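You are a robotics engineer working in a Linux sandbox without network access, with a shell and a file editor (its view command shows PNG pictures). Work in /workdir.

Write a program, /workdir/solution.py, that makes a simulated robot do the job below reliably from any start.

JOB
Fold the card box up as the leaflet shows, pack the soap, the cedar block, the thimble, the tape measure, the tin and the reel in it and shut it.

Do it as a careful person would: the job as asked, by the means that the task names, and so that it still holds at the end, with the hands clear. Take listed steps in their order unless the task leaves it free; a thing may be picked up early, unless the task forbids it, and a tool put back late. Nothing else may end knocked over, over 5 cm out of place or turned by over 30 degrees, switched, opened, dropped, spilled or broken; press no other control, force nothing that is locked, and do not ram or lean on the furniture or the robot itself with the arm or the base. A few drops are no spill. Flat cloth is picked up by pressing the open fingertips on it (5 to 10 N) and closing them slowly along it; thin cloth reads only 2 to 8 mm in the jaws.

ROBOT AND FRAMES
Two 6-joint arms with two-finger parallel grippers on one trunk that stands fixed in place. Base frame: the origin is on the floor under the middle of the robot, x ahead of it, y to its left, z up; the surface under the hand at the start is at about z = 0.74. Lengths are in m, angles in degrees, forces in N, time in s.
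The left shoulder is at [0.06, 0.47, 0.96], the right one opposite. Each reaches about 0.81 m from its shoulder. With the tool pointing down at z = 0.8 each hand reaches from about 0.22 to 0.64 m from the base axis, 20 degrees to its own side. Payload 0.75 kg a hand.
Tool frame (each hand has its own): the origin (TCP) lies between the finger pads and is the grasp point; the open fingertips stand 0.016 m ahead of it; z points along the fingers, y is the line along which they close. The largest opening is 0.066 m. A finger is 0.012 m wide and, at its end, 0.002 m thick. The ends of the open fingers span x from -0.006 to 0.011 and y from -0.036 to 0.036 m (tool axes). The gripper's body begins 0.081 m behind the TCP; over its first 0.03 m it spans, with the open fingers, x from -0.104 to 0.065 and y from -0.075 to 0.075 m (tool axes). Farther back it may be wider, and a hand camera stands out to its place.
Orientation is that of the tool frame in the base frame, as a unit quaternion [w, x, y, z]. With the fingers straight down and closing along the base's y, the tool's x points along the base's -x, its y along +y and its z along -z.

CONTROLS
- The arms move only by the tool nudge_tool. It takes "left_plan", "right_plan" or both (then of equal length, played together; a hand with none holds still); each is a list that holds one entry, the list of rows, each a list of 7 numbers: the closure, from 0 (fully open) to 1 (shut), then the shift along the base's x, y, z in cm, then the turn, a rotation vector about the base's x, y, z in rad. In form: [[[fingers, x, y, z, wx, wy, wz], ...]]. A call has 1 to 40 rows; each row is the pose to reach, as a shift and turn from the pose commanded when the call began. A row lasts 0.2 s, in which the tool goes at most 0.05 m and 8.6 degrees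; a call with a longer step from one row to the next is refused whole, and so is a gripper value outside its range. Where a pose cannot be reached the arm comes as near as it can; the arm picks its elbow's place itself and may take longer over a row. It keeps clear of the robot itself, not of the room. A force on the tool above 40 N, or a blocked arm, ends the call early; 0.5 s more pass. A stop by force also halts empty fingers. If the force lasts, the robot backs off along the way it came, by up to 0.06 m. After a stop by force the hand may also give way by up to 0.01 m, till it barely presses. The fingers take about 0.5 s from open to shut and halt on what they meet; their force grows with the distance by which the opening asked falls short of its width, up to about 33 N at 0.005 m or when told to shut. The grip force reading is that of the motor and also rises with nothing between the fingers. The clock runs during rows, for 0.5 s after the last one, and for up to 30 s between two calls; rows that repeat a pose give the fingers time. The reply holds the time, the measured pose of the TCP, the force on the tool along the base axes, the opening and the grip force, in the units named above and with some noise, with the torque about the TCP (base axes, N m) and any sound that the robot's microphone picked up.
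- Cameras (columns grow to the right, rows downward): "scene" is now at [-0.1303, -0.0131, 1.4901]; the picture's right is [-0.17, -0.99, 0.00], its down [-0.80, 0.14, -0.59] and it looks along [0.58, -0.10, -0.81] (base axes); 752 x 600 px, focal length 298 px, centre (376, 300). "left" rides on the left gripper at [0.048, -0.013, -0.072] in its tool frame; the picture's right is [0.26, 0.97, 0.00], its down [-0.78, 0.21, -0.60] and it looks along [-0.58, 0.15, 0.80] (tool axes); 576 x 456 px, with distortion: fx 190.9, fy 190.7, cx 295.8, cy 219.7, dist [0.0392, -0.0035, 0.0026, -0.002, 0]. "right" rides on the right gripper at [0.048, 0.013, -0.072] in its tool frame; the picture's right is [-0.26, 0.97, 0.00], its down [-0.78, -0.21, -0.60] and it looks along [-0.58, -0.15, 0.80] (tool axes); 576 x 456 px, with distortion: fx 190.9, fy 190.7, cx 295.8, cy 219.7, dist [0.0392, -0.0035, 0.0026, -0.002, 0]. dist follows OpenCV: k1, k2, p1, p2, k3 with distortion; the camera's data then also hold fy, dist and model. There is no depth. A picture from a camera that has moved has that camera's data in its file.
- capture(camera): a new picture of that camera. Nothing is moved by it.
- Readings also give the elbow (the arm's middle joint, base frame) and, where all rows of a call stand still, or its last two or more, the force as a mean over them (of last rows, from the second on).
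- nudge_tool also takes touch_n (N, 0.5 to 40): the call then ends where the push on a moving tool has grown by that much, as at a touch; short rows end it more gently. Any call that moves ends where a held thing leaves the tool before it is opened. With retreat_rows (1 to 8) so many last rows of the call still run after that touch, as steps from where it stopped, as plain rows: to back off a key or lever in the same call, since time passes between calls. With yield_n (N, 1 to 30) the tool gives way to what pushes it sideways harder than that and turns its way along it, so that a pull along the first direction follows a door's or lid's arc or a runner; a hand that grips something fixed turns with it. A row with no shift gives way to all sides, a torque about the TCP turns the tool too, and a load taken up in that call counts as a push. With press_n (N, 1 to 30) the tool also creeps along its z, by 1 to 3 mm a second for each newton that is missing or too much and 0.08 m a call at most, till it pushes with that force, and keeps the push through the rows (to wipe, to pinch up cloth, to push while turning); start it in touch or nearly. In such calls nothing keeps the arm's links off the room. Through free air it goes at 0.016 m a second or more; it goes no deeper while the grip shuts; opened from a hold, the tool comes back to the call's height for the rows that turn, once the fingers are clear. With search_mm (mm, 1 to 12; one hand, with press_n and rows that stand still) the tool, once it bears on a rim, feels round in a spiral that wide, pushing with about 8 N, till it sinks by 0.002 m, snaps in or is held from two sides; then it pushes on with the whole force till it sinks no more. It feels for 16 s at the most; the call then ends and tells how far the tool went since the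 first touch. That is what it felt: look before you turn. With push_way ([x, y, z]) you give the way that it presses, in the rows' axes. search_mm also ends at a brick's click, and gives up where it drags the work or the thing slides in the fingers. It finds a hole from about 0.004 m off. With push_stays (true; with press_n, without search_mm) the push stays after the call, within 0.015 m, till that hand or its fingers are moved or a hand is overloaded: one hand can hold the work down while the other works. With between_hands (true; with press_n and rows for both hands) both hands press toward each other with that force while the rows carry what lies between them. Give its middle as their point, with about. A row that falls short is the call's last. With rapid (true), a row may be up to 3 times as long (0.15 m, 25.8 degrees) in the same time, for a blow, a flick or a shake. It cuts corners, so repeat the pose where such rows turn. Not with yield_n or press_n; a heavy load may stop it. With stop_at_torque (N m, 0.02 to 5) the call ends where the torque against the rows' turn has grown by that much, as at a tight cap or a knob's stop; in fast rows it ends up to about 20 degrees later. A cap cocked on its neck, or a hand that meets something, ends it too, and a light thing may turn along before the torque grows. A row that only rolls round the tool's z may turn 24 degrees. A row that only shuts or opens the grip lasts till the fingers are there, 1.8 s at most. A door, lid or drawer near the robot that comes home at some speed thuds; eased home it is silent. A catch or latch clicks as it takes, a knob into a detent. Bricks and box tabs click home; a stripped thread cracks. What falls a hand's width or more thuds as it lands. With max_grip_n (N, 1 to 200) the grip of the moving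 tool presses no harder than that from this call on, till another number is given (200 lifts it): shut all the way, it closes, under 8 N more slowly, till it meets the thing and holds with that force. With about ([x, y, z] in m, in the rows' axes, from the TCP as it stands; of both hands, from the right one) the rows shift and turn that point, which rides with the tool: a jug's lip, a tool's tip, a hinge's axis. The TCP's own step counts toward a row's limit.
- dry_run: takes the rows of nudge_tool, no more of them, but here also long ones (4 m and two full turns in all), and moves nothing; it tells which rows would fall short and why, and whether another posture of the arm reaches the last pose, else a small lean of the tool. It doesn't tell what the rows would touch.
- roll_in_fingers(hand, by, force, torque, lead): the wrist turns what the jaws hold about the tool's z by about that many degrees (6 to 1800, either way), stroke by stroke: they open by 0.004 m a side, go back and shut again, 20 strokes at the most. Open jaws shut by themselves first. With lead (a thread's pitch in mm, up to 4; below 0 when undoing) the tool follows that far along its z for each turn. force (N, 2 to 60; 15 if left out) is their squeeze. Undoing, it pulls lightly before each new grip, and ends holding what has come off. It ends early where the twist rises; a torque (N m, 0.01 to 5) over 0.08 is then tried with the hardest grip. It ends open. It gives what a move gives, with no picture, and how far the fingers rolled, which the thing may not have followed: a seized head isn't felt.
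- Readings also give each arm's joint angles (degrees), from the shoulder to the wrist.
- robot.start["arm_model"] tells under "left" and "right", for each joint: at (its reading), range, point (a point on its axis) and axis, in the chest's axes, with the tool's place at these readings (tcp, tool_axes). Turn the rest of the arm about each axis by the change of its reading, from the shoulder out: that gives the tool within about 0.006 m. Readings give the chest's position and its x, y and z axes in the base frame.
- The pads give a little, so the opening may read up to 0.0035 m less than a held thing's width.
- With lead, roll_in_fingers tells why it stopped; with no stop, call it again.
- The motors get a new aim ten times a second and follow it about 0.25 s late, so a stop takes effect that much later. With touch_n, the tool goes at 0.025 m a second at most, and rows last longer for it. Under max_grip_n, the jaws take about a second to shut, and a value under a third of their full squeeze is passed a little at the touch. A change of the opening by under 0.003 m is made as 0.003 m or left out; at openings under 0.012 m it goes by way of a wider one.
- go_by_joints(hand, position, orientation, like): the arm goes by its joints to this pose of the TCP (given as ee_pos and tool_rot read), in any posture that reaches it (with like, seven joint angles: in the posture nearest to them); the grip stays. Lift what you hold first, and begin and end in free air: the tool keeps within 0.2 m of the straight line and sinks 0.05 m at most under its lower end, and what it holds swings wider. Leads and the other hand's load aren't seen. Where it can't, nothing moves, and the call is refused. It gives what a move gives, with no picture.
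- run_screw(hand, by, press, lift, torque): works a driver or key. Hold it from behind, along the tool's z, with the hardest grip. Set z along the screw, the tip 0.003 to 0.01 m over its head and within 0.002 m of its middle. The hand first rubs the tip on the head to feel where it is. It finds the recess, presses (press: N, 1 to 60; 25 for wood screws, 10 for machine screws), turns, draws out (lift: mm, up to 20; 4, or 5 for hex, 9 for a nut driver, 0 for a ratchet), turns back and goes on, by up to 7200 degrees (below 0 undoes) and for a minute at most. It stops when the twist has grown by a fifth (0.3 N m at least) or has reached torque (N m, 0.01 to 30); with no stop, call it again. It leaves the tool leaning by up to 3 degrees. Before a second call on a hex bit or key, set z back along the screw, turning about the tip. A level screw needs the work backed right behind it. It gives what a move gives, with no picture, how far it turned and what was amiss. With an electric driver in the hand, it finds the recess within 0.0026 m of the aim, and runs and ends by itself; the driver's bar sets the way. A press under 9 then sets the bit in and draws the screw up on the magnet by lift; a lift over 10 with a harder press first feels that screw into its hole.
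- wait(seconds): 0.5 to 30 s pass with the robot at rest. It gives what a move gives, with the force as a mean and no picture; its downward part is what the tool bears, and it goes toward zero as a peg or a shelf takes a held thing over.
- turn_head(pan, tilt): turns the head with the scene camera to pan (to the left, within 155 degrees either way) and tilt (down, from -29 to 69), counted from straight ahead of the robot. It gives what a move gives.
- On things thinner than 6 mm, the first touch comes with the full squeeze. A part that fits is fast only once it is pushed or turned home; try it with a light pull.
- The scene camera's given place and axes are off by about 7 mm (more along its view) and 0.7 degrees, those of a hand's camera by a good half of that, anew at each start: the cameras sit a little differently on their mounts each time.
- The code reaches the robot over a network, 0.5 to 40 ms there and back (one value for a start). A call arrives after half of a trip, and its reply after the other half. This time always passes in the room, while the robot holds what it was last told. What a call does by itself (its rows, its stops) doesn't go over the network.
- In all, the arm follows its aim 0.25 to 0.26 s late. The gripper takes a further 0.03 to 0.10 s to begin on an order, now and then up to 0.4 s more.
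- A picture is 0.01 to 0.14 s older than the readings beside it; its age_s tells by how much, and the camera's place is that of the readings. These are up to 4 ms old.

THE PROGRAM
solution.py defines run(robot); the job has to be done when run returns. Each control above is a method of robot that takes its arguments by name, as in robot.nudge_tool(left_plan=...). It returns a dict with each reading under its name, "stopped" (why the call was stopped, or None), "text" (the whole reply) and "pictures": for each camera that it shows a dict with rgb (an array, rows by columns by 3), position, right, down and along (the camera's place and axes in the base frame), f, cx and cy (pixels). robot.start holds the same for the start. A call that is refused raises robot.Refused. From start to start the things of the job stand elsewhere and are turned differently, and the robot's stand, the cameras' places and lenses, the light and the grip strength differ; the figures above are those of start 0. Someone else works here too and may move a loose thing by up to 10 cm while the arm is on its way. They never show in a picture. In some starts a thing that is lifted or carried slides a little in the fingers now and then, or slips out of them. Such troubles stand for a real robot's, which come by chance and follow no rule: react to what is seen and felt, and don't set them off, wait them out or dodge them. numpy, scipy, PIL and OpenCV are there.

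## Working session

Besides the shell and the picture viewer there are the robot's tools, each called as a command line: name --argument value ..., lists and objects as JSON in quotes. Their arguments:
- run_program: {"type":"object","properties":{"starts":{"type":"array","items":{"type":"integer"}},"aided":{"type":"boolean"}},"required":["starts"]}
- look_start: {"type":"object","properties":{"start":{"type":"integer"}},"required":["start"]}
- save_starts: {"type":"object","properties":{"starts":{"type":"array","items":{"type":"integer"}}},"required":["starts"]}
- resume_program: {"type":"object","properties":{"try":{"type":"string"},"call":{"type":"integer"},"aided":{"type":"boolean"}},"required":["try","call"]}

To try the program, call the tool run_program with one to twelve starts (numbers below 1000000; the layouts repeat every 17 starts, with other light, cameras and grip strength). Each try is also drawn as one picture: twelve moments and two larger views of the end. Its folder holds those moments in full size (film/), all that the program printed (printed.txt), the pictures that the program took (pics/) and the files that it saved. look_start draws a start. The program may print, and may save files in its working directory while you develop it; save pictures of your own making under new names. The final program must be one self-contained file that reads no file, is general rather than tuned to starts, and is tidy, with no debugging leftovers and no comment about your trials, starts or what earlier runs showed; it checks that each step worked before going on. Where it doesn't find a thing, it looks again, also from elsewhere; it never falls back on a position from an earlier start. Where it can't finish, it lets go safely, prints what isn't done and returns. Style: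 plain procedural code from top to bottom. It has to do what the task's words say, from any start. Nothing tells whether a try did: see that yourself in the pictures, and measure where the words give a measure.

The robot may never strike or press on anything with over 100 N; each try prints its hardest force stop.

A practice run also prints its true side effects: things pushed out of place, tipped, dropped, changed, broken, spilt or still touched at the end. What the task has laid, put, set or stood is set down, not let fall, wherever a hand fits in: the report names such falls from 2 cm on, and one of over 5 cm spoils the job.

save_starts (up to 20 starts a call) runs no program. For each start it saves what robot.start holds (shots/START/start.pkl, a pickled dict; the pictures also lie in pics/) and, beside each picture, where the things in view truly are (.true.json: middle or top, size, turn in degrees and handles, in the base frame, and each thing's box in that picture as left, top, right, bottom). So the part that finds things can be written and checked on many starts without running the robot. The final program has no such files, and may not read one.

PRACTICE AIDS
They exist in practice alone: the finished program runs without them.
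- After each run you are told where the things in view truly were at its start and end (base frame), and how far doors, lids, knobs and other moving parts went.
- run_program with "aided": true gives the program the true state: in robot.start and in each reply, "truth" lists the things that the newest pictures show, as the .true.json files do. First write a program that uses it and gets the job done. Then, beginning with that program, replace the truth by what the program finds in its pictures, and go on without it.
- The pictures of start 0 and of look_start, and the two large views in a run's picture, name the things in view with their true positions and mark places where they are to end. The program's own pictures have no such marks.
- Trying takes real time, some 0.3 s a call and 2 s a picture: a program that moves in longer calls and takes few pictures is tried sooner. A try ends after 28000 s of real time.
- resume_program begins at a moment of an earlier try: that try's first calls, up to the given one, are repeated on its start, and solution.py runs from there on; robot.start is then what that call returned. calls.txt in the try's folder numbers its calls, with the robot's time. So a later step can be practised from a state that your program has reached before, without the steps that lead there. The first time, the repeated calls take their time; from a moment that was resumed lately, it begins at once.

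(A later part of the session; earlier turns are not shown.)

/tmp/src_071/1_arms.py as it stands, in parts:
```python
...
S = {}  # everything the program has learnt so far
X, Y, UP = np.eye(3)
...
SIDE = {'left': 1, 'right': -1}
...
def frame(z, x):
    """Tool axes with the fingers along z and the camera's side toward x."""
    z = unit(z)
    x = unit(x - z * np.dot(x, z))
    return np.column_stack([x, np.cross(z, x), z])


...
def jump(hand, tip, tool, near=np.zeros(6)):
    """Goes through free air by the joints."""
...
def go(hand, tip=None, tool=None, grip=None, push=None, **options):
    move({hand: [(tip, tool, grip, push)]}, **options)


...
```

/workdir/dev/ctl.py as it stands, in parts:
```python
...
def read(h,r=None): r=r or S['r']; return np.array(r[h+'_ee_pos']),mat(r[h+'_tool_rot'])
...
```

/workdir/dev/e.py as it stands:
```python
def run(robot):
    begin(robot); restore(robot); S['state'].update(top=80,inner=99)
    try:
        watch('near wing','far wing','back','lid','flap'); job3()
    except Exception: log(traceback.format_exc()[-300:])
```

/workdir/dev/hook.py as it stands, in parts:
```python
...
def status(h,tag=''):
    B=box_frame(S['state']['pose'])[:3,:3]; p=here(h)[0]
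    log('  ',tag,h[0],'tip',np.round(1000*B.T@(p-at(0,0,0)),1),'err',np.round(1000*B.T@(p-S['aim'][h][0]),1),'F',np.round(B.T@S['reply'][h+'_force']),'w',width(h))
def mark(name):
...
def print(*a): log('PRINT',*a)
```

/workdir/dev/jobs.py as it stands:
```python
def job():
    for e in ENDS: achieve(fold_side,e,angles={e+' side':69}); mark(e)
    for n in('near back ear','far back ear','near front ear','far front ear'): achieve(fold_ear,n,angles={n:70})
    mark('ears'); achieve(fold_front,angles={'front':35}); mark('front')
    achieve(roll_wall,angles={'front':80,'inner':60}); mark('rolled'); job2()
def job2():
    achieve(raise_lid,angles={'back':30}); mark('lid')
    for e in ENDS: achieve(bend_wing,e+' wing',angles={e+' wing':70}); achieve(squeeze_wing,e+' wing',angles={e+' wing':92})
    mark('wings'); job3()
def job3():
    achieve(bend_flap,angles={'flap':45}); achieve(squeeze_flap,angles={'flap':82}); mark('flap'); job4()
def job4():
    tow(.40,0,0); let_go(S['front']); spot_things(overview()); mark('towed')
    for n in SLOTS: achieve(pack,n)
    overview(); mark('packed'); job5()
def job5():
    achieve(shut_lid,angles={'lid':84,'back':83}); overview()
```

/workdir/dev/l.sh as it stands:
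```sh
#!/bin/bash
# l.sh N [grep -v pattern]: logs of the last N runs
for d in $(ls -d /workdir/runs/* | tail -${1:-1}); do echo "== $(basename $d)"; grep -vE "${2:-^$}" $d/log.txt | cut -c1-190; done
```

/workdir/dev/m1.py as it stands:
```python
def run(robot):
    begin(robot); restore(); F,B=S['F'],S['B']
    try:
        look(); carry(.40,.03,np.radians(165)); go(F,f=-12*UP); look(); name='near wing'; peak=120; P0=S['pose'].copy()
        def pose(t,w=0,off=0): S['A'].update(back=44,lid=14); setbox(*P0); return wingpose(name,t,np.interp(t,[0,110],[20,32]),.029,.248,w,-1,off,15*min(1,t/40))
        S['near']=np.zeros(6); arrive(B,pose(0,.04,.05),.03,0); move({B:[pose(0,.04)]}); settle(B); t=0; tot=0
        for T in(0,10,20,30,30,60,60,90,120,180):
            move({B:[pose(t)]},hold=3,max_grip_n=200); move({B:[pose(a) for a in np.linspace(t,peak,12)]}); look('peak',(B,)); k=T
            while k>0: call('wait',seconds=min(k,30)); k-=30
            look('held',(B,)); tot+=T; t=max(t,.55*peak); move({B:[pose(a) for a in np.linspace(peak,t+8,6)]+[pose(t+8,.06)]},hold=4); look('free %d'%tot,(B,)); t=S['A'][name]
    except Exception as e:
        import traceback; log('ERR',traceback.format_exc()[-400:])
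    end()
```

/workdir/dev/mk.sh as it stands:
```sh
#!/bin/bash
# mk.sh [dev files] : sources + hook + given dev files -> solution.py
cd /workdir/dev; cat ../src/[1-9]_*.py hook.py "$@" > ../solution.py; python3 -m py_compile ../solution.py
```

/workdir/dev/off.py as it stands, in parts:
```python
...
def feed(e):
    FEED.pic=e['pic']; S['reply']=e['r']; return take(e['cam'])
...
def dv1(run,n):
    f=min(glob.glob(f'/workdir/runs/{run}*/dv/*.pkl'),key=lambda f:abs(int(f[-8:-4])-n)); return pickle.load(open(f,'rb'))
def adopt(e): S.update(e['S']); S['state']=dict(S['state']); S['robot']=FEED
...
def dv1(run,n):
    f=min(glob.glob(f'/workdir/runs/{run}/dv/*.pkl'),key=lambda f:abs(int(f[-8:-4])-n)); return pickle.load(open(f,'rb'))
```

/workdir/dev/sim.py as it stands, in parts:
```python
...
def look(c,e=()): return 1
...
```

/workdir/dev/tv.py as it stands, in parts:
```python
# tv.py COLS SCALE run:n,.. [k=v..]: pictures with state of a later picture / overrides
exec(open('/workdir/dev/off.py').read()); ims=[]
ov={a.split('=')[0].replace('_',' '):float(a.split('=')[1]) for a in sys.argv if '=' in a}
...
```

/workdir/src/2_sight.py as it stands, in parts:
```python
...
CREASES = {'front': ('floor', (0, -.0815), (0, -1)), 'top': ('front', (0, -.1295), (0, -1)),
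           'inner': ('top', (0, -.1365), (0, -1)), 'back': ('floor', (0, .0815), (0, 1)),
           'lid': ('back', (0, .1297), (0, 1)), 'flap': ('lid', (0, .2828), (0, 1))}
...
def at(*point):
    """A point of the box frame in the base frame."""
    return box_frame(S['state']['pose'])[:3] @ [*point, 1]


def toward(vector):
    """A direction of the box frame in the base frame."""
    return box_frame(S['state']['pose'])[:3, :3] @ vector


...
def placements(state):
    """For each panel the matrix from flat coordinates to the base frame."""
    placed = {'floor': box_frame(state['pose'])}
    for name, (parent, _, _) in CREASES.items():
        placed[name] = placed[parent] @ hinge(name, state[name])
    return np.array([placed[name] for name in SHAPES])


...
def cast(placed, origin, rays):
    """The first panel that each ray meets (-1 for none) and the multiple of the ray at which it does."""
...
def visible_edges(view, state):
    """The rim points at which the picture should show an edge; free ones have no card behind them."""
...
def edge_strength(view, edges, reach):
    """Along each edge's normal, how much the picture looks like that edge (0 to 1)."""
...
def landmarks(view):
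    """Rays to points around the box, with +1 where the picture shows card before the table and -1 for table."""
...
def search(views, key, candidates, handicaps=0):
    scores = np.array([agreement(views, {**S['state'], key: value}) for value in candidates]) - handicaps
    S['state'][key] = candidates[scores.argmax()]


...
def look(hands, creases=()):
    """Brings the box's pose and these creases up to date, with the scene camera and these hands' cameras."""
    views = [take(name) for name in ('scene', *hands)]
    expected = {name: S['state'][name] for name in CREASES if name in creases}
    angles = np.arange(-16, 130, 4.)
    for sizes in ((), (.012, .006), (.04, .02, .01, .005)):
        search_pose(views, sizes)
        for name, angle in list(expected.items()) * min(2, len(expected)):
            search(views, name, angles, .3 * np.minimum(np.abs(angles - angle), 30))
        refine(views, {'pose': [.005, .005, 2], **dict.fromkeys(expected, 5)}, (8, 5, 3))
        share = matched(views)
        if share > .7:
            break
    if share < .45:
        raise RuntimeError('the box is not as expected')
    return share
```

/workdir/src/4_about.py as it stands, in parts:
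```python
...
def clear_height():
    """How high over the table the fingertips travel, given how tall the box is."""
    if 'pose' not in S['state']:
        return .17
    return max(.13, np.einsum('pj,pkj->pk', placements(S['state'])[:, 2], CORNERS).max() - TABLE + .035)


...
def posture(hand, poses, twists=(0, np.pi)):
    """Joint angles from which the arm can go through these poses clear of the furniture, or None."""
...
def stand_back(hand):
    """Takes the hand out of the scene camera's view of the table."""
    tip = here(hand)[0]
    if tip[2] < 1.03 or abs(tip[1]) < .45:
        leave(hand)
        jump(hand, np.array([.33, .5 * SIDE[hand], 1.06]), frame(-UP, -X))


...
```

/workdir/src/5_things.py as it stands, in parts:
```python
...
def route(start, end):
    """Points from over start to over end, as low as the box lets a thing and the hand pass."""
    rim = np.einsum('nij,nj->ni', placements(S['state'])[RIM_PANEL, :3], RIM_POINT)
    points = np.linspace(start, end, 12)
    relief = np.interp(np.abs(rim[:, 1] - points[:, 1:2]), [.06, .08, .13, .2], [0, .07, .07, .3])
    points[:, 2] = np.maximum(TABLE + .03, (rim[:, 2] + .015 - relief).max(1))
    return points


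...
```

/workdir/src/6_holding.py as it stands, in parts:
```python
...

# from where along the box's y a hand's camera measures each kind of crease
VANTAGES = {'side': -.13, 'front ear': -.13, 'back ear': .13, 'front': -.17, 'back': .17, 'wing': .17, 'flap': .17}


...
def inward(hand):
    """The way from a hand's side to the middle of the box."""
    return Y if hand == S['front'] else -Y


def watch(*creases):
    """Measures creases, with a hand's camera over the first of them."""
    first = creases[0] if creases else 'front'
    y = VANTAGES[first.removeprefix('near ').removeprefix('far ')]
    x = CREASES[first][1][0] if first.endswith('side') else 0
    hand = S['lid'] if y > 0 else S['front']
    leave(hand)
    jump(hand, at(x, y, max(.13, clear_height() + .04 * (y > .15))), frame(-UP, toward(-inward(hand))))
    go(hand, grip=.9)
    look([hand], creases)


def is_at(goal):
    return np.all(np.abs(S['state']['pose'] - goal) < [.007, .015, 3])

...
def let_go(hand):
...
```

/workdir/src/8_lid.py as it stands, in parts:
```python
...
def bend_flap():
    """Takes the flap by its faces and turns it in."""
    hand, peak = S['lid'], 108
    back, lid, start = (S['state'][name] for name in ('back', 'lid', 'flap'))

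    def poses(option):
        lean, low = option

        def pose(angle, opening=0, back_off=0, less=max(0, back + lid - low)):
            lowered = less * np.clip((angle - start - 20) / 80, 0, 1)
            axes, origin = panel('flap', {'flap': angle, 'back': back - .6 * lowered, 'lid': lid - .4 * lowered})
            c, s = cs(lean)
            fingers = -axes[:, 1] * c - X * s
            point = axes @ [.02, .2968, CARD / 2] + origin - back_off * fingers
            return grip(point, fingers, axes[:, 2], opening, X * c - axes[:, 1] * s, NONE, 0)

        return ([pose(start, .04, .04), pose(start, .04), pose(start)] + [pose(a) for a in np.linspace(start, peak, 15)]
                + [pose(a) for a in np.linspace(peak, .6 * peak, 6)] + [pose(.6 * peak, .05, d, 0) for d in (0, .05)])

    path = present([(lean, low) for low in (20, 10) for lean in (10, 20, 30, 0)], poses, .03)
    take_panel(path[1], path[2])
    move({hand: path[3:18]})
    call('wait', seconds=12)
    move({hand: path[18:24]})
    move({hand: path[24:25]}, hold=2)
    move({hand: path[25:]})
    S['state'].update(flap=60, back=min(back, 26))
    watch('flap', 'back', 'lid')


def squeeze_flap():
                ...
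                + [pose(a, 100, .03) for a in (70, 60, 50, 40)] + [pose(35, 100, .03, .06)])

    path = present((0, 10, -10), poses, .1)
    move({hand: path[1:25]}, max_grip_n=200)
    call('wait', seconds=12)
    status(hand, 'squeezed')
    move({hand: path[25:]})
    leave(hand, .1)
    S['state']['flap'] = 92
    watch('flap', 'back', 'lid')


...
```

View /workdir/dev/v.png

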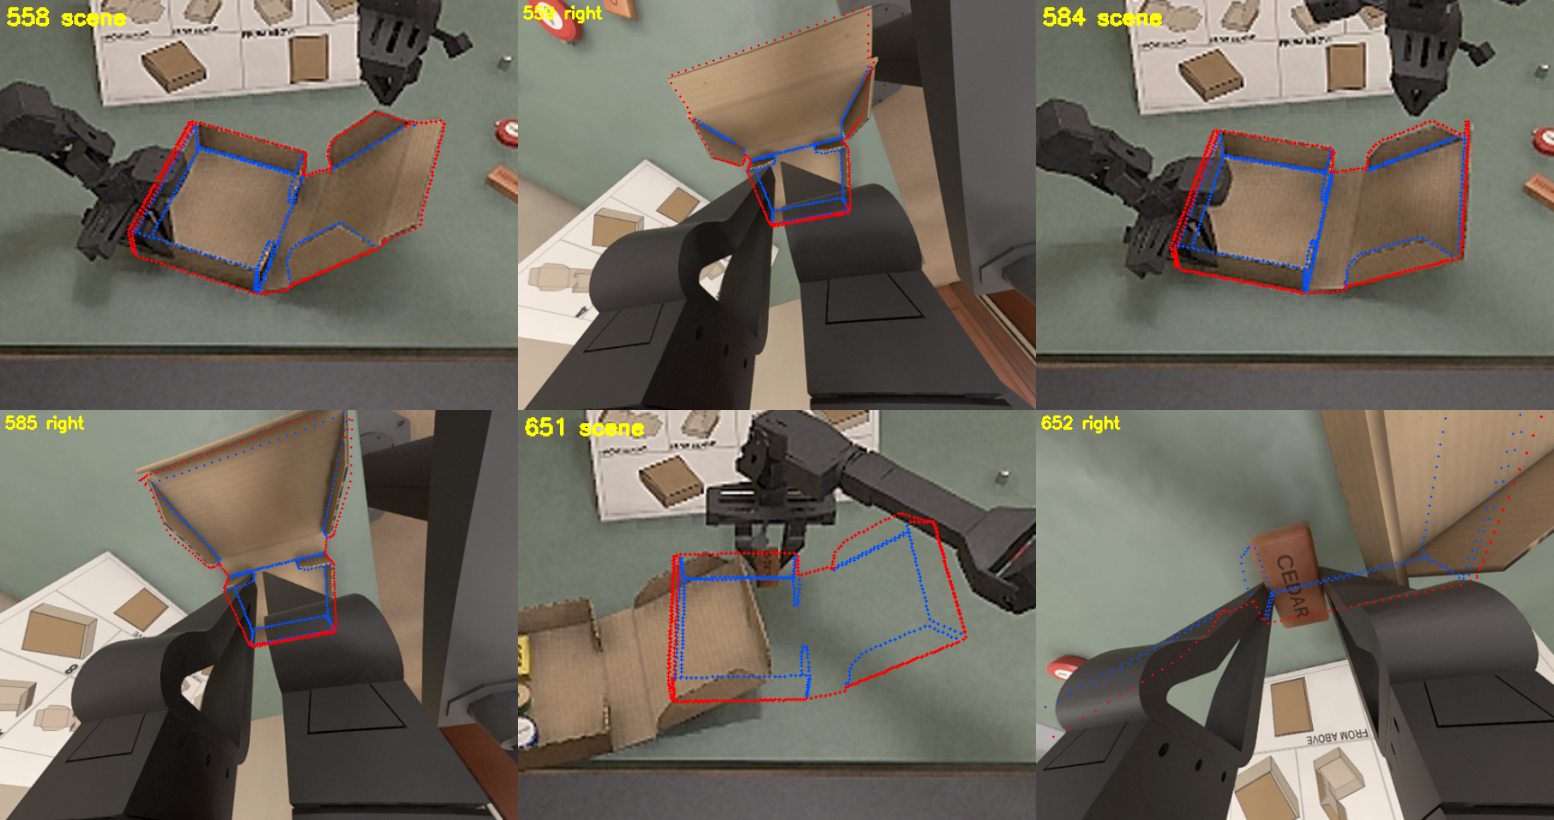

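```bash
cd /workdir; cat > /tmp/p1.py <<'E'
exec(open('/workdir/dev/off.py').read())
es=[dv1('076_start0',n) for n in (584,585)]; adopt(es[1]); views=[feed(e) for e in es]
S['state'].update(back=23,lid=15); S['state']['pose']=np.array([.429,.011,-12.3])
for a in range(-8,130,8):
    st={**S['state'],'flap':a}; o=[]
    for v in views:
        if 'marks' not in v: v['marks']=landmarks(v)
        origin,rays,votes=v['marks']; o.append(votes[cast(placements(st),origin,rays)[0]>=0].sum()/8)
        e=visible_edges(v,st); off,s=edge_strength(v,e,8); m=np.abs(off)<=1.5
        c=s[:,m].max(1); far=(s[:,(off<-3)&(off>=-6)].max(1)+s[:,(off>3)&(off<=6)].max(1))/2
        for f in (e['free'],~e['free']): o.append(((c-.25)*e['length'])[f].sum())
        o.append(((c-np.maximum(.25,far))*e['length'])[~e['free']].sum())
    print(a,np.round(o),round(sum(o)-o[3]-o[7]),round(sum(o)-o[2]-o[6]))
E
python3 /tmp/p1.py
```

```text
-8 [ 667.   88.   98.   84. 3297.   48.   87.   25.] 4285 4209
0 [ 666.   88.   98.   84. 3291.   49.   87.   25.] 4278 4202
8 [ 684.   88.   98.   84. 3278.   46.   87.   25.] 4282 4206
16 [ 685.   89.   98.   84. 3262.   48.   87.   25.] 4269 4194
24 [ 696.   90.   98.   84. 3281.   46.   87.   25.] 4298 4222
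32 [ 703.   91.   86.   72. 3350.   41.  100.   28.] 4371 4286
40 [ 720.   92.   86.   72. 3472.   35.   99.   27.] 4504 4419
48 [ 728.   96.   86.   72. 3662.   29.  140.   73.] 4741 4661
56 [ 739.  131.   86.   72. 3912.   22.  140.   73.] 5030 4950
64 [ 747.  136.   86.   72. 4072.  109.  144.   52.] 5294 5189
72 [ 749.  121.  102.   88. 4072.   99.   84.   19.] 5227 5148
80 [ 748.  120.  101.   88. 4075.  102.   60.    1.] 5206 5134
88 [ 747.  120.   97.   83. 4072.  104.   42.  -13.] 5181 5112
96 [ 748.  121.   91.   76. 4072.  152.   34.  -20.] 5218 5149
104 [ 748.  138.   88.   73. 4072.  150.   43.  -11.] 5239 5170
112 [ 749.  139.   87.   73. 4072.  150.   44.  -11.] 5242 5172
120 [ 749.  141.   86.   72. 4072.  150.   49.  -11.] 5248 5174
128 [ 749.  140.   88.   74. 4072.  152.   52.  -11.] 5254 5177
```

```bash
cd /workdir; cat > dev/ed.py <<'E'
def sub(f,a,b):
    import glob; f=glob.glob('/workdir/src/%s_*.py'%f)[0] if len(str(f))==1 else f
    s=open(f).read(); assert s.count(a)==1,(f,a,s.count(a)); open(f,'w').write(s.replace(a,b))
def func(f,name,new):
    import glob,re; f=glob.glob('/workdir/src/%s_*.py'%f)[0]; s=open(f).read(); i=s.index('\ndef %s('%name)+1
    m=re.search(r'\n\n\n(?=\S)',s[i:]); j=i+m.start() if m else len(s.rstrip('\n')); open(f,'w').write(s[:i]+new.strip('\n')+s[j:])
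E
python3 - <<'E'
exec(open('dev/ed.py').read())
sub(2,".3 * np.minimum(np.abs(angles - angle), 30)","1.5 * np.minimum(np.abs(angles - angle), 60)")
sub(6,"""# from where along the box's y a hand's camera measures each kind of crease
VANTAGES = {'side': -.13, 'front ear': -.13, 'back ear': .13, 'front': -.17, 'back': .17, 'wing': .17, 'flap': .17}
""","""# for each kind of crease: the hand whose camera measures it, its place along the box's y and its lean
VANTAGES = {'side': ('front', -.13, 0), 'front ear': ('front', -.13, 0), 'back ear': ('lid', .13, 0), 'front': ('front', -.17, 0),
            'back': ('lid', .17, 0), 'wing': ('lid', .17, 0), 'flap': ('front', .05, 1.1)}
""")
func(6,'watch','''
def watch(*creases):
    """Measures creases, with a hand's camera as near to the vantage of the first of them as the arm allows."""
    first = creases[0] if creases else 'front'
    role, y, lean = VANTAGES[first.removeprefix('near ').removeprefix('far ')]
    hand, height = S[role], clear_height()
    best = at(CREASES[first][1][0] if first.endswith('side') else 0, y, height + .04 * (height > .13))
    home, tool = np.array([.35, .3 * SIDE[hand], best[2]]), frame(lean * toward(inward(hand)) - UP, toward(-inward(hand)))
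    tips = (tip for tip in np.linspace(best, home, 15) if posture(hand, [(tip, tool)], [0]) is not None)
    let_go(hand)
    jump(hand, next(tips, home), tool)
    go(hand, grip=.9)
    look([hand], creases)
''')
sub(8,"S['state'].update(flap=60, back=min(back, 26))\n","S['state'].update(flap=60, back=min(back, 26))\n    stand_back(hand)\n")
sub(8,"    S['state']['flap'] = 92\n","    S['state']['flap'] = 92\n    stand_back(hand)\n")
sub(5,"rim[:, 2] + .015 - relief","rim[:, 2] + .028 - relief")
E
cat /tmp/m1.py; cp /tmp/m1.py dev/m_all.py; cat dev/sim.py; time python3 /tmp/m1.py 1 2>&1 | tail -20
```

```text
exec(open('/workdir/dev/sim.py').read())
import collections,traceback
rng=np.random.default_rng(int(sys.argv[1])); C=collections.Counter(); _choose=choose; picks=collections.defaultdict(collections.Counter)
def choose(h,o,p,*a):
    r=_choose(h,o,p,*a)
    if len(o)>1: picks[p.__qualname__.split('.')[0]+' '+cur][r[0]]+=1
    return r
def look(c,e=()):
    S['state'].update({k:{'back':44 if S['state']['flap']<40 else 26,'lid':14}.get(k,S['state'][k])+rng.normal()*4 for k in e})
    if traceback.extract_stack()[-2].name in('slide','tow'): S['state']['pose']=S['state']['pose']+rng.uniform(-1,1,3)*[.0069,.012,2.9]
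_w=width
def width(h):
    N=[f.name for f in traceback.extract_stack()]
    return .062 if 'crack' in N else .009 if N[-2]=='roll_wall' else sys._getframe(1).f_locals.get('span',THINGS[NAME][1]) if N[-2] in('pick','put') else _w(h)
def seat_tabs(): return True
def locate(name,view,near=None): return S['spots'][name]
_pick=pick
def pick(name,*a):
    global NAME; NAME=name; return _pick(name,*a)
_tow=tow
def tow(*g): picks['tow '+cur][tuple(np.round(g,2).tolist())]+=1; _tow(*g)
LAY=pickle.load(open('/tmp/lay.pkl','rb'))
for st,(pose,front,edge,leaf) in LAY.items():
    setup(pose,front,edge,leaf); t0=time.time()
    T=json.load(open(glob.glob(f'/workdir/shots/{st}/pics/*scene.true.json')[0])); T=T if isinstance(T,list) else T.get('things',T)
    S['spots']={t['name']:np.array([*t['centre'][:2],t['yaw']]) for t in T if t['name'] in THINGS}; S['ends']=(-.58,.52)
    for k in SIDE: S['state'][k]=rng.normal(size=6)*np.radians([.6,.3,.3,2.5,2,3])
    for h in SIDE: resume(h)
    try:
        cur='clear'; n=0
        for name,(x,y,_) in list(S['spots'].items()):
            if abs(y)<.365 and x<max(.67,edge+.38): set_aside(name); n+=1
        for e in ENDS: cur=e; fold_side(e)
        for k in('near back ear','far back ear','near front ear','far front ear'): cur=k; fold_ear(k)
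        cur='front'; fold_front(); cur='roll'; roll_wall(); cur='lid'; raise_lid()
        for e in ENDS: cur=e; bend_wing(e+' wing'); squeeze_wing(e+' wing')
        cur='flap'; bend_flap(); S['state']['back']=27; squeeze_flap(); cur='tow'; tow(.40,0,0); let_go(S['front']); m=0
        for k in SLOTS:
            cur=k
            if not pack(k):
                m+=1
                if not pack(k): raise RuntimeError('not packed')
        cur='shut'; overview(); shut_lid()
        print(st,'ok %.0f s %d calls'%(S['robot'].t,S['robot'].calls),n,m,'cpu %.0f'%(time.time()-t0))
    except RuntimeError as e: print(st,cur,e,[f.name for f in traceback.extract_tb(e.__traceback__)[1:]],S['state']['pose'],edge,leaf)
for k,v in picks.items(): print(k,dict(v))
# a robot without physics that moves as told: for reach checks and syntax
exec(open('/workdir/dev/off.py').read())
class Mock:
    class Refused(Exception): pass
    def __init__(s):
        s.q={h:np.radians([45,8,85,0,88,45.]) for h in SIDE}; s.g={h:0. for h in SIDE}; s.t=0; s.calls=0; s.w=.002; s.start=s.reply()
    def reply(s):
        r=dict(clock=s.t,text='',stopped=None); s.calls+=1
        for h in SIDE:
            p,R=chain(h,s.q[h])[:2]; x,y,z,w=Rotation.from_matrix(R).as_quat()
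            r.update({h+'_ee_pos':p,h+'_tool_rot':[w,x,y,z],h+'_joint angles':np.degrees(np.insert(s.q[h],2,0)),h+'_force':[0,0,0],h+'_grip_width':max(s.w or 0,.066*(1-s.g[h]))})
        return r
    def go_by_joints(s,hand,position,orientation,like): s.q[hand]=np.radians(np.delete(like,2)); s.t+=2.5; return s.reply()
    def nudge_tool(s,**k):
        for h in SIDE:
            if h+'_plan' in k:
                p,R=chain(h,s.q[h])[:2]; last=np.zeros(7); n=len(k[h+'_plan'][0])
                for w in np.array(k[h+'_plan'][0]):
                    if np.linalg.norm(w[1:4]-last[1:4])>5 or np.linalg.norm(rotvec(rot(w[4:])@rot(last[4:]).T))>.15: raise s.Refused('row too long %s'%(w-last))
                    last=w; Q=rot(w[4:])@R; s.q[h]=inverse(h,p+w[1:4]/100+Q@TIP,Q,s.q[h]); s.g[h]=w[0]
                    if s.q[h] is None: raise s.Refused('beyond reach')
        s.t+=.5+.2*n; return s.reply()
    def wait(s,seconds): s.t+=seconds; return s.reply()
def settle(*a,**k): pass
def take(c): return None
def look(c,e=()): return 1
def status(*a): pass
def log(*a): pass
def mark(*a): pass
def setup(pose,fh='left',edge=.25,leaflet=.68,**A):
    begin(Mock()); S.update(front=fh,lid=OTHER[fh],edge=edge,leaflet=leaflet,ends=(-.6,.5)); S['state'].update({k.replace('_',' '):v for k,v in A.items()},pose=np.array(pose,float))
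    for h in SIDE: resume(h); stand_back(h)
def here(h): return S['aim'][h][:2] if S['aim'][h][0] is not None else (lambda p,R:(p+R@TIP,R))(*chain(h,joints(h))[:2])
Traceback (most recent call last):
  File "/tmp/m1.py", line 32, in <module>
    if abs(y)<.365 and x<max(.67,edge+.38): set_aside(name); n+=1
                                            ~~~~~~~~~^^^^^^
  File "/workdir/src/5_things.py", line 150, in set_aside
    tip = pick(name, hand, lambda: plan_carry(name, hand, parking_places(name, hand)[:30:2], 0))
  File "/tmp/m1.py", line 19, in pick
    global NAME; NAME=name; return _pick(name,*a)
                                   ~~~~~^^^^^^^^^
  File "/workdir/src/5_things.py", line 104, in pick
    spot = locate(name, take(hand), expected)
  File "/tmp/m1.py", line 16, in locate
    def locate(name,view,near=None): return S['spots'][name]
                                            ~~~~~~~~~~^^^^^^
KeyError: 'soap'
real	0m0.562s
user	0m0.654s
sys	0m0.062s
```

```bash
cd /workdir; cp /tmp/lay.pkl dev/lay.pkl; sed -i "s#return S\['spots'\]\[name\]#return near#; s#/tmp/lay.pkl#/workdir/dev/lay.pkl#" dev/m_all.py; time python3 dev/m_all.py 1 2>&1 | tail -42 | cut -c1-220
```

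```text
6 ok 1418 s 423 calls 3 0 cpu 2
7 ok 1442 s 442 calls 5 0 cpu 2
8 ok 1413 s 422 calls 3 0 cpu 2
9 ok 1454 s 443 calls 4 0 cpu 2
10 ok 1398 s 412 calls 2 0 cpu 2
11 ok 1474 s 454 calls 4 1 cpu 3
12 ok 1431 s 432 calls 4 0 cpu 2
13 ok 1430 s 433 calls 3 1 cpu 2
14 ok 1428 s 433 calls 3 0 cpu 2
15 ok 1417 s 422 calls 3 0 cpu 2
16 ok 1428 s 432 calls 4 0 cpu 3
pin near {25: 34, 40: 17}
crack near {0: 17}
sweep near {0: 15, 5: 2}
pin far {25: 34, 40: 17}
crack far {0: 17}
sweep far {20: 7, 15: 5, 25: 4, 10: 1}
pin near back ear {25: 34, 40: 17}
fold_ear near back ear {30: 15, 35: 2}
fold_ear far back ear {30: 17}
pin near front ear {40: 17}
fold_ear near front ear {30: 17}
fold_ear far front ear {30: 17}
clamp front {40: 1, 35: 9, 30: 7}
roll_wall roll {40: 17}
tow lid {(0.41, 0.08, 0.0): 17}
clamp lid {35: 17}
raise_lid lid {45: 17}
bend_wing near {(10, 5): 11, (10, 15): 5, (20, 15): 1}
squeeze_wing near {35: 6, 28: 5, 31: 4, 22: 2}
tow far {(0.42, 0.02, -20.0): 11}
bend_wing far {(0, 15): 3, (10, 15): 10, (0, 5): 1, (10, 5): 3}
squeeze_wing far {28: 17}
bend_flap flap {(30, 20): 9, (10, 20): 3, (20, 20): 4, (0, 20): 1}
clamp flap {35: 17}
squeeze_flap flap {0: 16, -10: 1}
tow tow {(0.4, 0.0, 0.0): 17}
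clamp tow {35: 17}
shut_lid shut {45: 17, ((20, 40, 70), 1): 17}
tow flap {(0.42, 0.02, -13.0): 2, (0.42, 0.02, -26.0): 1, (0.42, 0.02, -20.0): 1}
tow near {(0.42, 0.02, -20.0): 4, (0.43, 0.02, -20.0): 1}
pin front {25: 6}
real	0m37.139s
user	0m37.095s
sys	0m0.079s
```

```bash
cd /workdir; python3 dev/m_all.py 2 2>&1 | grep -vE "^[a-z]| ok "; dev/mk.sh st.py jobs.py e.py; sed -i "s/ 'w',width(h))/ 'w',width(h),'f',S['reply'][h+'_finger_force'])/; s/,'w',width(h))/,'w',width(h),'f',S['reply'][h+'_finger_force'])/" dev/hook.py; dev/mk.sh st.py jobs.py e.py; grep -n "finger_force" dev/hook.py | cut -c1-80
```

```text
52:    log('  ',tag,h[0],'tip',np.round(1000*B.T@(p-at(0,0,0)),1),'err',np.round
```

resume_program --try "075_start0" --call 555 --aided true

```text
start 0: the program ran to its end; ended at 3861 s after 418 calls; force stops 0; side effects: none; picture: runs/077_start0/film.png
truly, at the start (base frame, m): card box middle [0.425, 0.047, 0.741], turned 144.0 degrees; soap middle [0.531, 0.334, 0.75], turned 32.0 degrees; card box inside top [0.424, 0.046, 0.743], turned 144.0 degrees; cedar block middle [0.473, -0.372, 0.749], turned -135.0 degrees; thimble middle [0.721, -0.424, 0.751], turned 57.0 degrees; tape measure middle [0.518, -0.258, 0.748], turned 41.0 degrees; tin middle [0.446, 0.262, 0.749], turned 106.0 degrees; reel middle [0.571, 0.256, 0.752], turned 67.0 degrees; drum head middle [0.368, -0.855, 0.749], turned -90.0 degrees; card box right side middle [0.328, 0.118, 0.741], turned to 0.0 degrees (shut 90.0, open 0.0); drum shell middle [0.565, -0.82, 0.802], turned -90.0 degrees; card box right front ear middle [0.392, 0.205, 0.741], turned to -0.0 degrees (shut 90.0, open 0.0); card box right back ear middle [0.266, 0.034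, 0.741], turned to 0.0 degrees (shut 90.0, open 0.0); card box front wall middle [0.488, 0.132, 0.741], turned to -0.0 degrees (shut 90.0, open 0.0); card box wall top middle [0.504, 0.154, 0.741], turned to -0.0 degrees (shut 90.0, open 0.0); card box inner wall middle [0.52, 0.176, 0.741], turned to -0.0 degrees (shut 90.0, open 0.0)
truly, at the end (base frame, m): card box middle [0.429, 0.017, 0.741], turned 179.0 degrees; soap middle [0.481, 0.039, 0.753], turned 0.0 degrees; card box inside top [0.429, 0.015, 0.743], turned 179.0 degrees; cedar block middle [0.478, -0.002, 0.752], turned 0.0 degrees; thimble middle [0.365, 0.005, 0.754], turned -126.0 degrees; tape measure middle [0.414, 0.039, 0.751], turned 36.0 degrees; tin middle [0.369, 0.069, 0.752], turned 106.0 degrees; reel middle [0.421, 0.075, 0.755], turned 92.0 degrees; card box wall top middle [0.43, 0.095, 0.789], turned to 93.6 degrees (shut 90.0, open 0.0); card box front wall middle [0.43, 0.099, 0.766], turned to 89.4 degrees (shut 90.0, open 0.0); card box inner wall middle [0.43, 0.092, 0.765], turned to 85.5 degrees (shut 90.0, open 0.0); card box left side middle [0.524, 0.015, 0.766], turned to 91.6 degrees (shut 90.0, open 0.0); card box right side middle [0.333, 0.019, 0.766], turned to 91.6 degrees (shut 90.0, open 0.0); card box lid flap middle [0.428, -0.026, 0.915], turned to 96.5 degrees (shut 90.0, open 0.0); card box left lid wing middle [0.515, -0.053, 0.849], turned to 103.5 degrees (shut 90.0, open 0.0); card box lid middle [0.427, -0.069, 0.852], turned to 57.1 degrees (shut 90.0, open 0.0)
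truly, parts that move: card box right side turns from 90 (shut) to 0 (open) degrees: 0 at the start, 0 to 91.7 on the way, 91.6 at the end; card box right front ear turns from 90 (shut) to 0 (open) degrees: -0 at the start, -0 to 89.6 on the way, 89.6 at the end; card box right back ear turns from 90 (shut) to 0 (open) degrees: 0 at the start, 0 to 87.7 on the way, 87.6 at the end; card box front wall turns from 90 (shut) to 0 (open) degrees: -0 at the start, -0 to 90.7 on the way, 89.4 at the end; card box wall top turns from 90 (shut) to 0 (open) degrees: -0 at the start, -0 to 94 on the way, 93.6 at the end; card box inner wall turns from 90 (shut) to 0 (open) degrees: -0 at the start, -0 to 99.7 on the way, 85.5 at the end; card box lid flap turns from 90 (shut) to 0 (open) degrees: -14 at the start, -14 to 163 on the way, 96.5 at the end; card box back wall turns from 90 (shut) to 0 (open) degrees: 43.5 at the start, 21.6 to 90.5 on the way, 78.2 at the end
```

```bash
cd /workdir; dev/l.sh 1
```

```text
== 077_start0
559 924s look r 0.98 0.421 0.009 -20.2 err -5 -2 -0.2 | back 42(44) lid 15(13) flap -14(-14) nW 98? fW 95?
566 931s look l 0.79 0.425 0.012 -11.9 err -4 -1 0.1 tilt 1 | 
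568 934s    chose bend_flap (10, 20)
572 937s look r 0.97 0.424 0.010 -12.8 err -7 -2 0.2 | 
576 941s    panel taken r tip [ 19.7 211.5 170.2] err [-0.3 -0.2 -0.9] F [ 2.  2. -0.] w 0.0018 f 32.8
589 972s look l 0.98 0.427 0.005 -12.1 err -6 -2 -0.1 | back 20? lid 15(12) flap 64(61)
589 972s    chose clamp 35
593 977s look l 0.91 0.428 0.004 -11.7 err -5 -3 0.3 | 
596 982s    chose squeeze_flap 0
600 986s look r 0.93 0.428 0.004 -11.9 err -5 -3 0.1 | 
602 996s    ! stopped in row 33 (right hand): the held thing left the tool; the commanded pose is now the measured one
603 996s    ! stopped (right hand): the held thing left the tool; the commanded pose is now the measured one
604 1009s    squeezed r tip [ 19.  105.2 175.3] err [-1.   0.1  4.9] F [ 0.  1. -1.] w 0.0091 f 3.7
614 1025s look l 0.99 0.430 -0.001 -11.5 err -5 -3 -0.5 | back 18(22) lid 16(12) flap 99?
614 1025s MARK flap
614 1025s    chose clamp 35
618 1029s look l 0.92 0.430 -0.001 -11.0 err -5 -3 -0.0 | 
624 1035s look l 0.89 0.401 0.001 -0.1 err -5 -3 -0.1 | 
630 1042s locate tape measure scene [ 0.558 -0.398 55.868] err [-10.7  -0.8]   
630 1042s locate thimble scene [ 0.71  -0.425 58.356] err [-11.   -0.6]   
630 1042s MARK towed
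633 1046s locate soap left [  0.529   0.402 179.823] err [-1.6 -3.2] 0  
637 1051s locate soap left [   0.528    0.402 -179.572] err [-2.8 -3.2] 0  
647 1067s look l 0.99 0.400 0.001 -0.3 err -6 -4 -0.3 | 
652 1073s    put soap l tip [-51.2 -24.    9.5] err [ 0.5 -1.  -0.4] F [ 3. -3.  5.] w 0.0356 f 8.9
657 1080s locate reel left [   0.443    0.403 -145.468] err [-2.2 -2.1]   
663 1092s look l 0.94 0.400 0.001 -0.3 err -6 -4 -0.3 | 
666 1096s    put reel l tip [  9.2 -23.8   7.5] err [ 0.2 -0.8 -1.5] F [-0.  0.  0.] w 0.0265 f 9.1
671 1103s locate tin left [  0.363   0.4   118.71 ] err [-4.  -3.8]   
678 1115s look l 0.92 0.400 0.001 -0.4 err -6 -4 -0.4 | 
683 1120s    put tin l tip [ 59.2 -22.9   7.7] err [ 0.2  0.1 -1.3] F [-0. -0.  1.] w 0.0411 f 9.5
689 1130s locate cedar block right [   0.466   -0.375 -135.521] err [-7.4 -2.6] -1  
695 1144s look r 0.99 0.401 0.002 -0.3 err -5 -3 -0.3 | 
698 1148s    put cedar block r tip [-50.2  35.3   7.9] err [ 0.8  1.3 -1.1] F [3. 4. 4.] w 0.0294 f 8.4
703 1154s locate tape measure right [ 0.562 -0.401 47.278] err [-6.6 -3.9]   
710 1167s look r 0.96 0.401 0.002 -0.3 err -5 -3 -0.3 | fBE 92(86)
714 1172s    put tape measure r tip [14.2 36.3  6.6] err [ 1.2  2.3 -0.4] F [3. 3. 4.] w 0.045 f 8.1
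719 1179s locate thimble right [ 0.713 -0.427 66.23 ] err [-8.5 -2.8]   
726 1194s look r 0.91 0.401 0.002 -0.5 err -5 -3 -0.5 | 
732 1201s    put thimble r tip [65.9 32.6 12.3] err [-0.5 -1.4  1.6] F [0. 2. 5.] w 0.0159 f 8.6
736 1206s MARK packed
736 1206s    chose shut_lid 45
740 1212s look l 1.00 0.400 0.002 -0.4 err -6 -3 -0.4 | fBE 92(86)
742 1217s    chose shut_lid ((20, 40, 70), 1)
742 1217s    chose shut_lid ((20, 40, 70), 1)
746 1220s look r 0.99 0.404 0.001 -0.8 err -3 -3 -0.8 | fBE 92(86)
754 1234s look lr 0.98 0.402 0.001 -0.9 err -5 -1 0.1 | lid 60(58)
755 1236s    landed r tip [  1.3 -20.   84.4] err [ 1.3 -0.1  1.1] F [2. 3. 1.] w 0.0398 f 0.0
757 1241s    steered r tip [  1.5 -22.6  74.6] err [ 1.5 -0.1  0.6] F [2. 2. 2.] w 0.0398 f 0.1
759 1244s    down r tip [  1.2 -25.2  58. ] err [ 1.2 -0.3  1. ] F [4. 4. 1.] w 0.04 f 0.7
776 1733s    held r tip [  1.2 -24.   46.8] err [ 2.7  1.6 -8.2] F [-0. -0.  3.] w 0.0398 f 0.1
780 1737s look l 0.85 0.402 0.001 -0.8 err -5 -2 0.2 | back 33? lid 80(56)
780 1737s    chose shut_lid 45
785 1743s look l 0.83 0.402 0.000 -0.4 err -5 -3 0.6 | lid 80(56)
791 1749s    chose shut_lid ((20, 40, 70), 1)
791 1749s    chose shut_lid ((20, 40, 70), 1)
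795 1752s look r 0.77 0.406 -0.002 -0.7 err -2 -3 0.3 | lid 80(56)
803 1765s look lr 0.93 0.418 0.007 -0.8 err -5 -13 -0.8 | top 80(94) inner 99(86) lid 46(58) nW 98(109) fW 95(109)
804 1768s    landed r tip [ -3.1 -24.6  94.2] err [-3.1 -4.7 11. ] F [1. 1. 4.] w 0.04 f 0.8
806 1772s    steered r tip [ -2.9 -26.7  86.2] err [-2.9 -4.3 12.2] F [2. 2. 7.] w 0.0398 f 0.1
808 1775s    down r tip [ -1.6 -28.9  64.7] err [-1.6 -3.9  7.8] F [3. 2. 4.] w 0.0398 f 0.2
825 2265s    held r tip [ 13.5 -15.2  58.4] err [2.1 0.3 3.3] F [-0. -0.  4.] w 0.0398 f 0.1
829 2269s look l 0.78 0.413 0.016 -2.0 err -3 -4 -0.0 | top 80(93) inner 99(86) back 34? lid 80(57) fW 95(104)
829 2269s    chose shut_lid 45
834 2274s look l 0.79 0.411 0.017 -2.1 err -5 -3 -0.1 | top 80(93) inner 99(86) lid 80(57) fW 95(104)
838 2279s    chose shut_lid ((20, 40, 70), 1)
838 2279s    chose shut_lid ((20, 40, 70), 1)
842 2282s look r 0.76 0.415 0.015 -2.1 err -1 -5 -0.1 | top 80(93) inner 99(86) lid 80(57)
851 2295s look lr 0.87 0.417 0.014 -3.0 err -5 -6 -1.0 | top 80(94) inner 99(85) back 89(78) lid 59(70) nW 98(144) fW 95(144)
852 2297s    landed r tip [  1.4 -22.   86.8] err [ 1.4 -2.1  3.5] F [2. 3. 3.] w 0.0398 f 0.1
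854 2302s    steered r tip [  1.4 -24.4  77. ] err [ 1.4 -1.9  3. ] F [2. 3. 3.] w 0.0398 f 0.1
856 2306s    down r tip [  1.3 -28.4  63.5] err [ 1.3 -3.4  6.6] F [3. 3. 6.] w 0.04 f 0.1
873 2795s    held r tip [  3.3 -31.4  59.9] err [ 1.1 -4.8  4.9] F [-1. -1. 10.] w 0.0398 f 0.2
877 2799s look l 0.81 0.416 0.015 -1.9 err -4 -2 0.1 | top 80(94) inner 99(85) back 37? lid 76(57) fW 95(104)
877 2799s    chose shut_lid 45
882 2804s look l 0.80 0.415 0.014 -2.0 err -5 -3 0.0 | top 80(94) inner 99(85) lid 76(57) fW 95(104)
885 2809s    chose shut_lid ((20, 40, 70), 1)
885 2809s    chose shut_lid ((20, 40, 70), 1)
889 2812s look r 0.79 0.419 0.013 -1.9 err -1 -4 0.1 | top 80(94) inner 99(85) lid 76(57)
901 2827s look lr 0.86 0.420 0.012 -2.8 err -5 -5 -0.8 | top 80(94) inner 99(85) back 89(79) lid 59(69) nW 98(144) fW 95(144)
902 2830s    landed r tip [  0.4 -22.6  88.6] err [ 0.4 -2.7  5.4] F [2. 2. 2.] w 0.0398 f 0.0
904 2834s    steered r tip [  0.5 -24.6  78.5] err [ 0.5 -2.2  4.5] F [2. 3. 3.] w 0.0398 f 0.0
906 2838s    down r tip [  0.6 -28.5  64.3] err [ 0.6 -3.6  7.3] F [2. 3. 4.] w 0.04 f 0.9
923 3327s    held r tip [  2.5 -31.8  60. ] err [ 0.9 -5.   5. ] F [-0. -2.  8.] w 0.0398 f 0.1
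927 3331s look l 0.79 0.419 0.011 -2.2 err -4 -2 -0.2 | top 80(94) inner 99(86) back 38? lid 74(57) fW 95(104)
927 3331s    chose shut_lid 45
932 3337s look l 0.78 0.419 0.010 -2.0 err -4 -3 -0.0 | top 80(94) inner 99(86) lid 74(57) fW 95(104)
934 3340s    chose shut_lid ((20, 40, 70), 1)
934 3340s    chose shut_lid ((20, 40, 70), 1)
938 3344s look r 0.85 0.422 0.010 -1.9 err -1 -3 0.1 | top 80(94) inner 99(86) lid 74(57)
947 3357s look lr 0.89 0.423 0.009 -2.5 err -6 -8 -1.5 | top 80(94) inner 99(85) back 89(78) lid 59(69) nW 98(143) fW 95(143)
948 3359s    landed r tip [  0.5 -22.5  87.2] err [ 0.5 -2.6  4. ] F [2. 2. 2.] w 0.0398 f 0.0
950 3364s    steered r tip [  1.1 -24.4  76.8] err [ 1.1 -2.   2.7] F [3. 2. 3.] w 0.0398 f 0.1
952 3367s    down r tip [  0.9 -28.6  64. ] err [ 0.9 -3.7  7.1] F [2. 2. 4.] w 0.04 f 0.0
969 3856s    held r tip [  1.3 -31.5  63.3] err [-0.3 -5.3  8.3] F [-1. -1. 12.] w 0.0398 f 0.1
973 3860s look l 0.82 0.422 0.015 -1.3 err -7 -2 -0.3 | top 80(94) inner 99(86) back 34? lid 80(57) fW 95(104)
973 3860s ", line 1774, in job5
    achieve(shut_lid,angles={'lid':84,'back':83}); overview()
    ~~~~~~~^^^^^^^^^^^^^^^^^^^^^^^^^^^^^^^^^^^^^^
  File "solution.py", line 1699, in achieve
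    raise RuntimeError(' '.join([step.__name__, *arguments]) + ' did not succeed')
RuntimeError: shut_lid did not succeed
```

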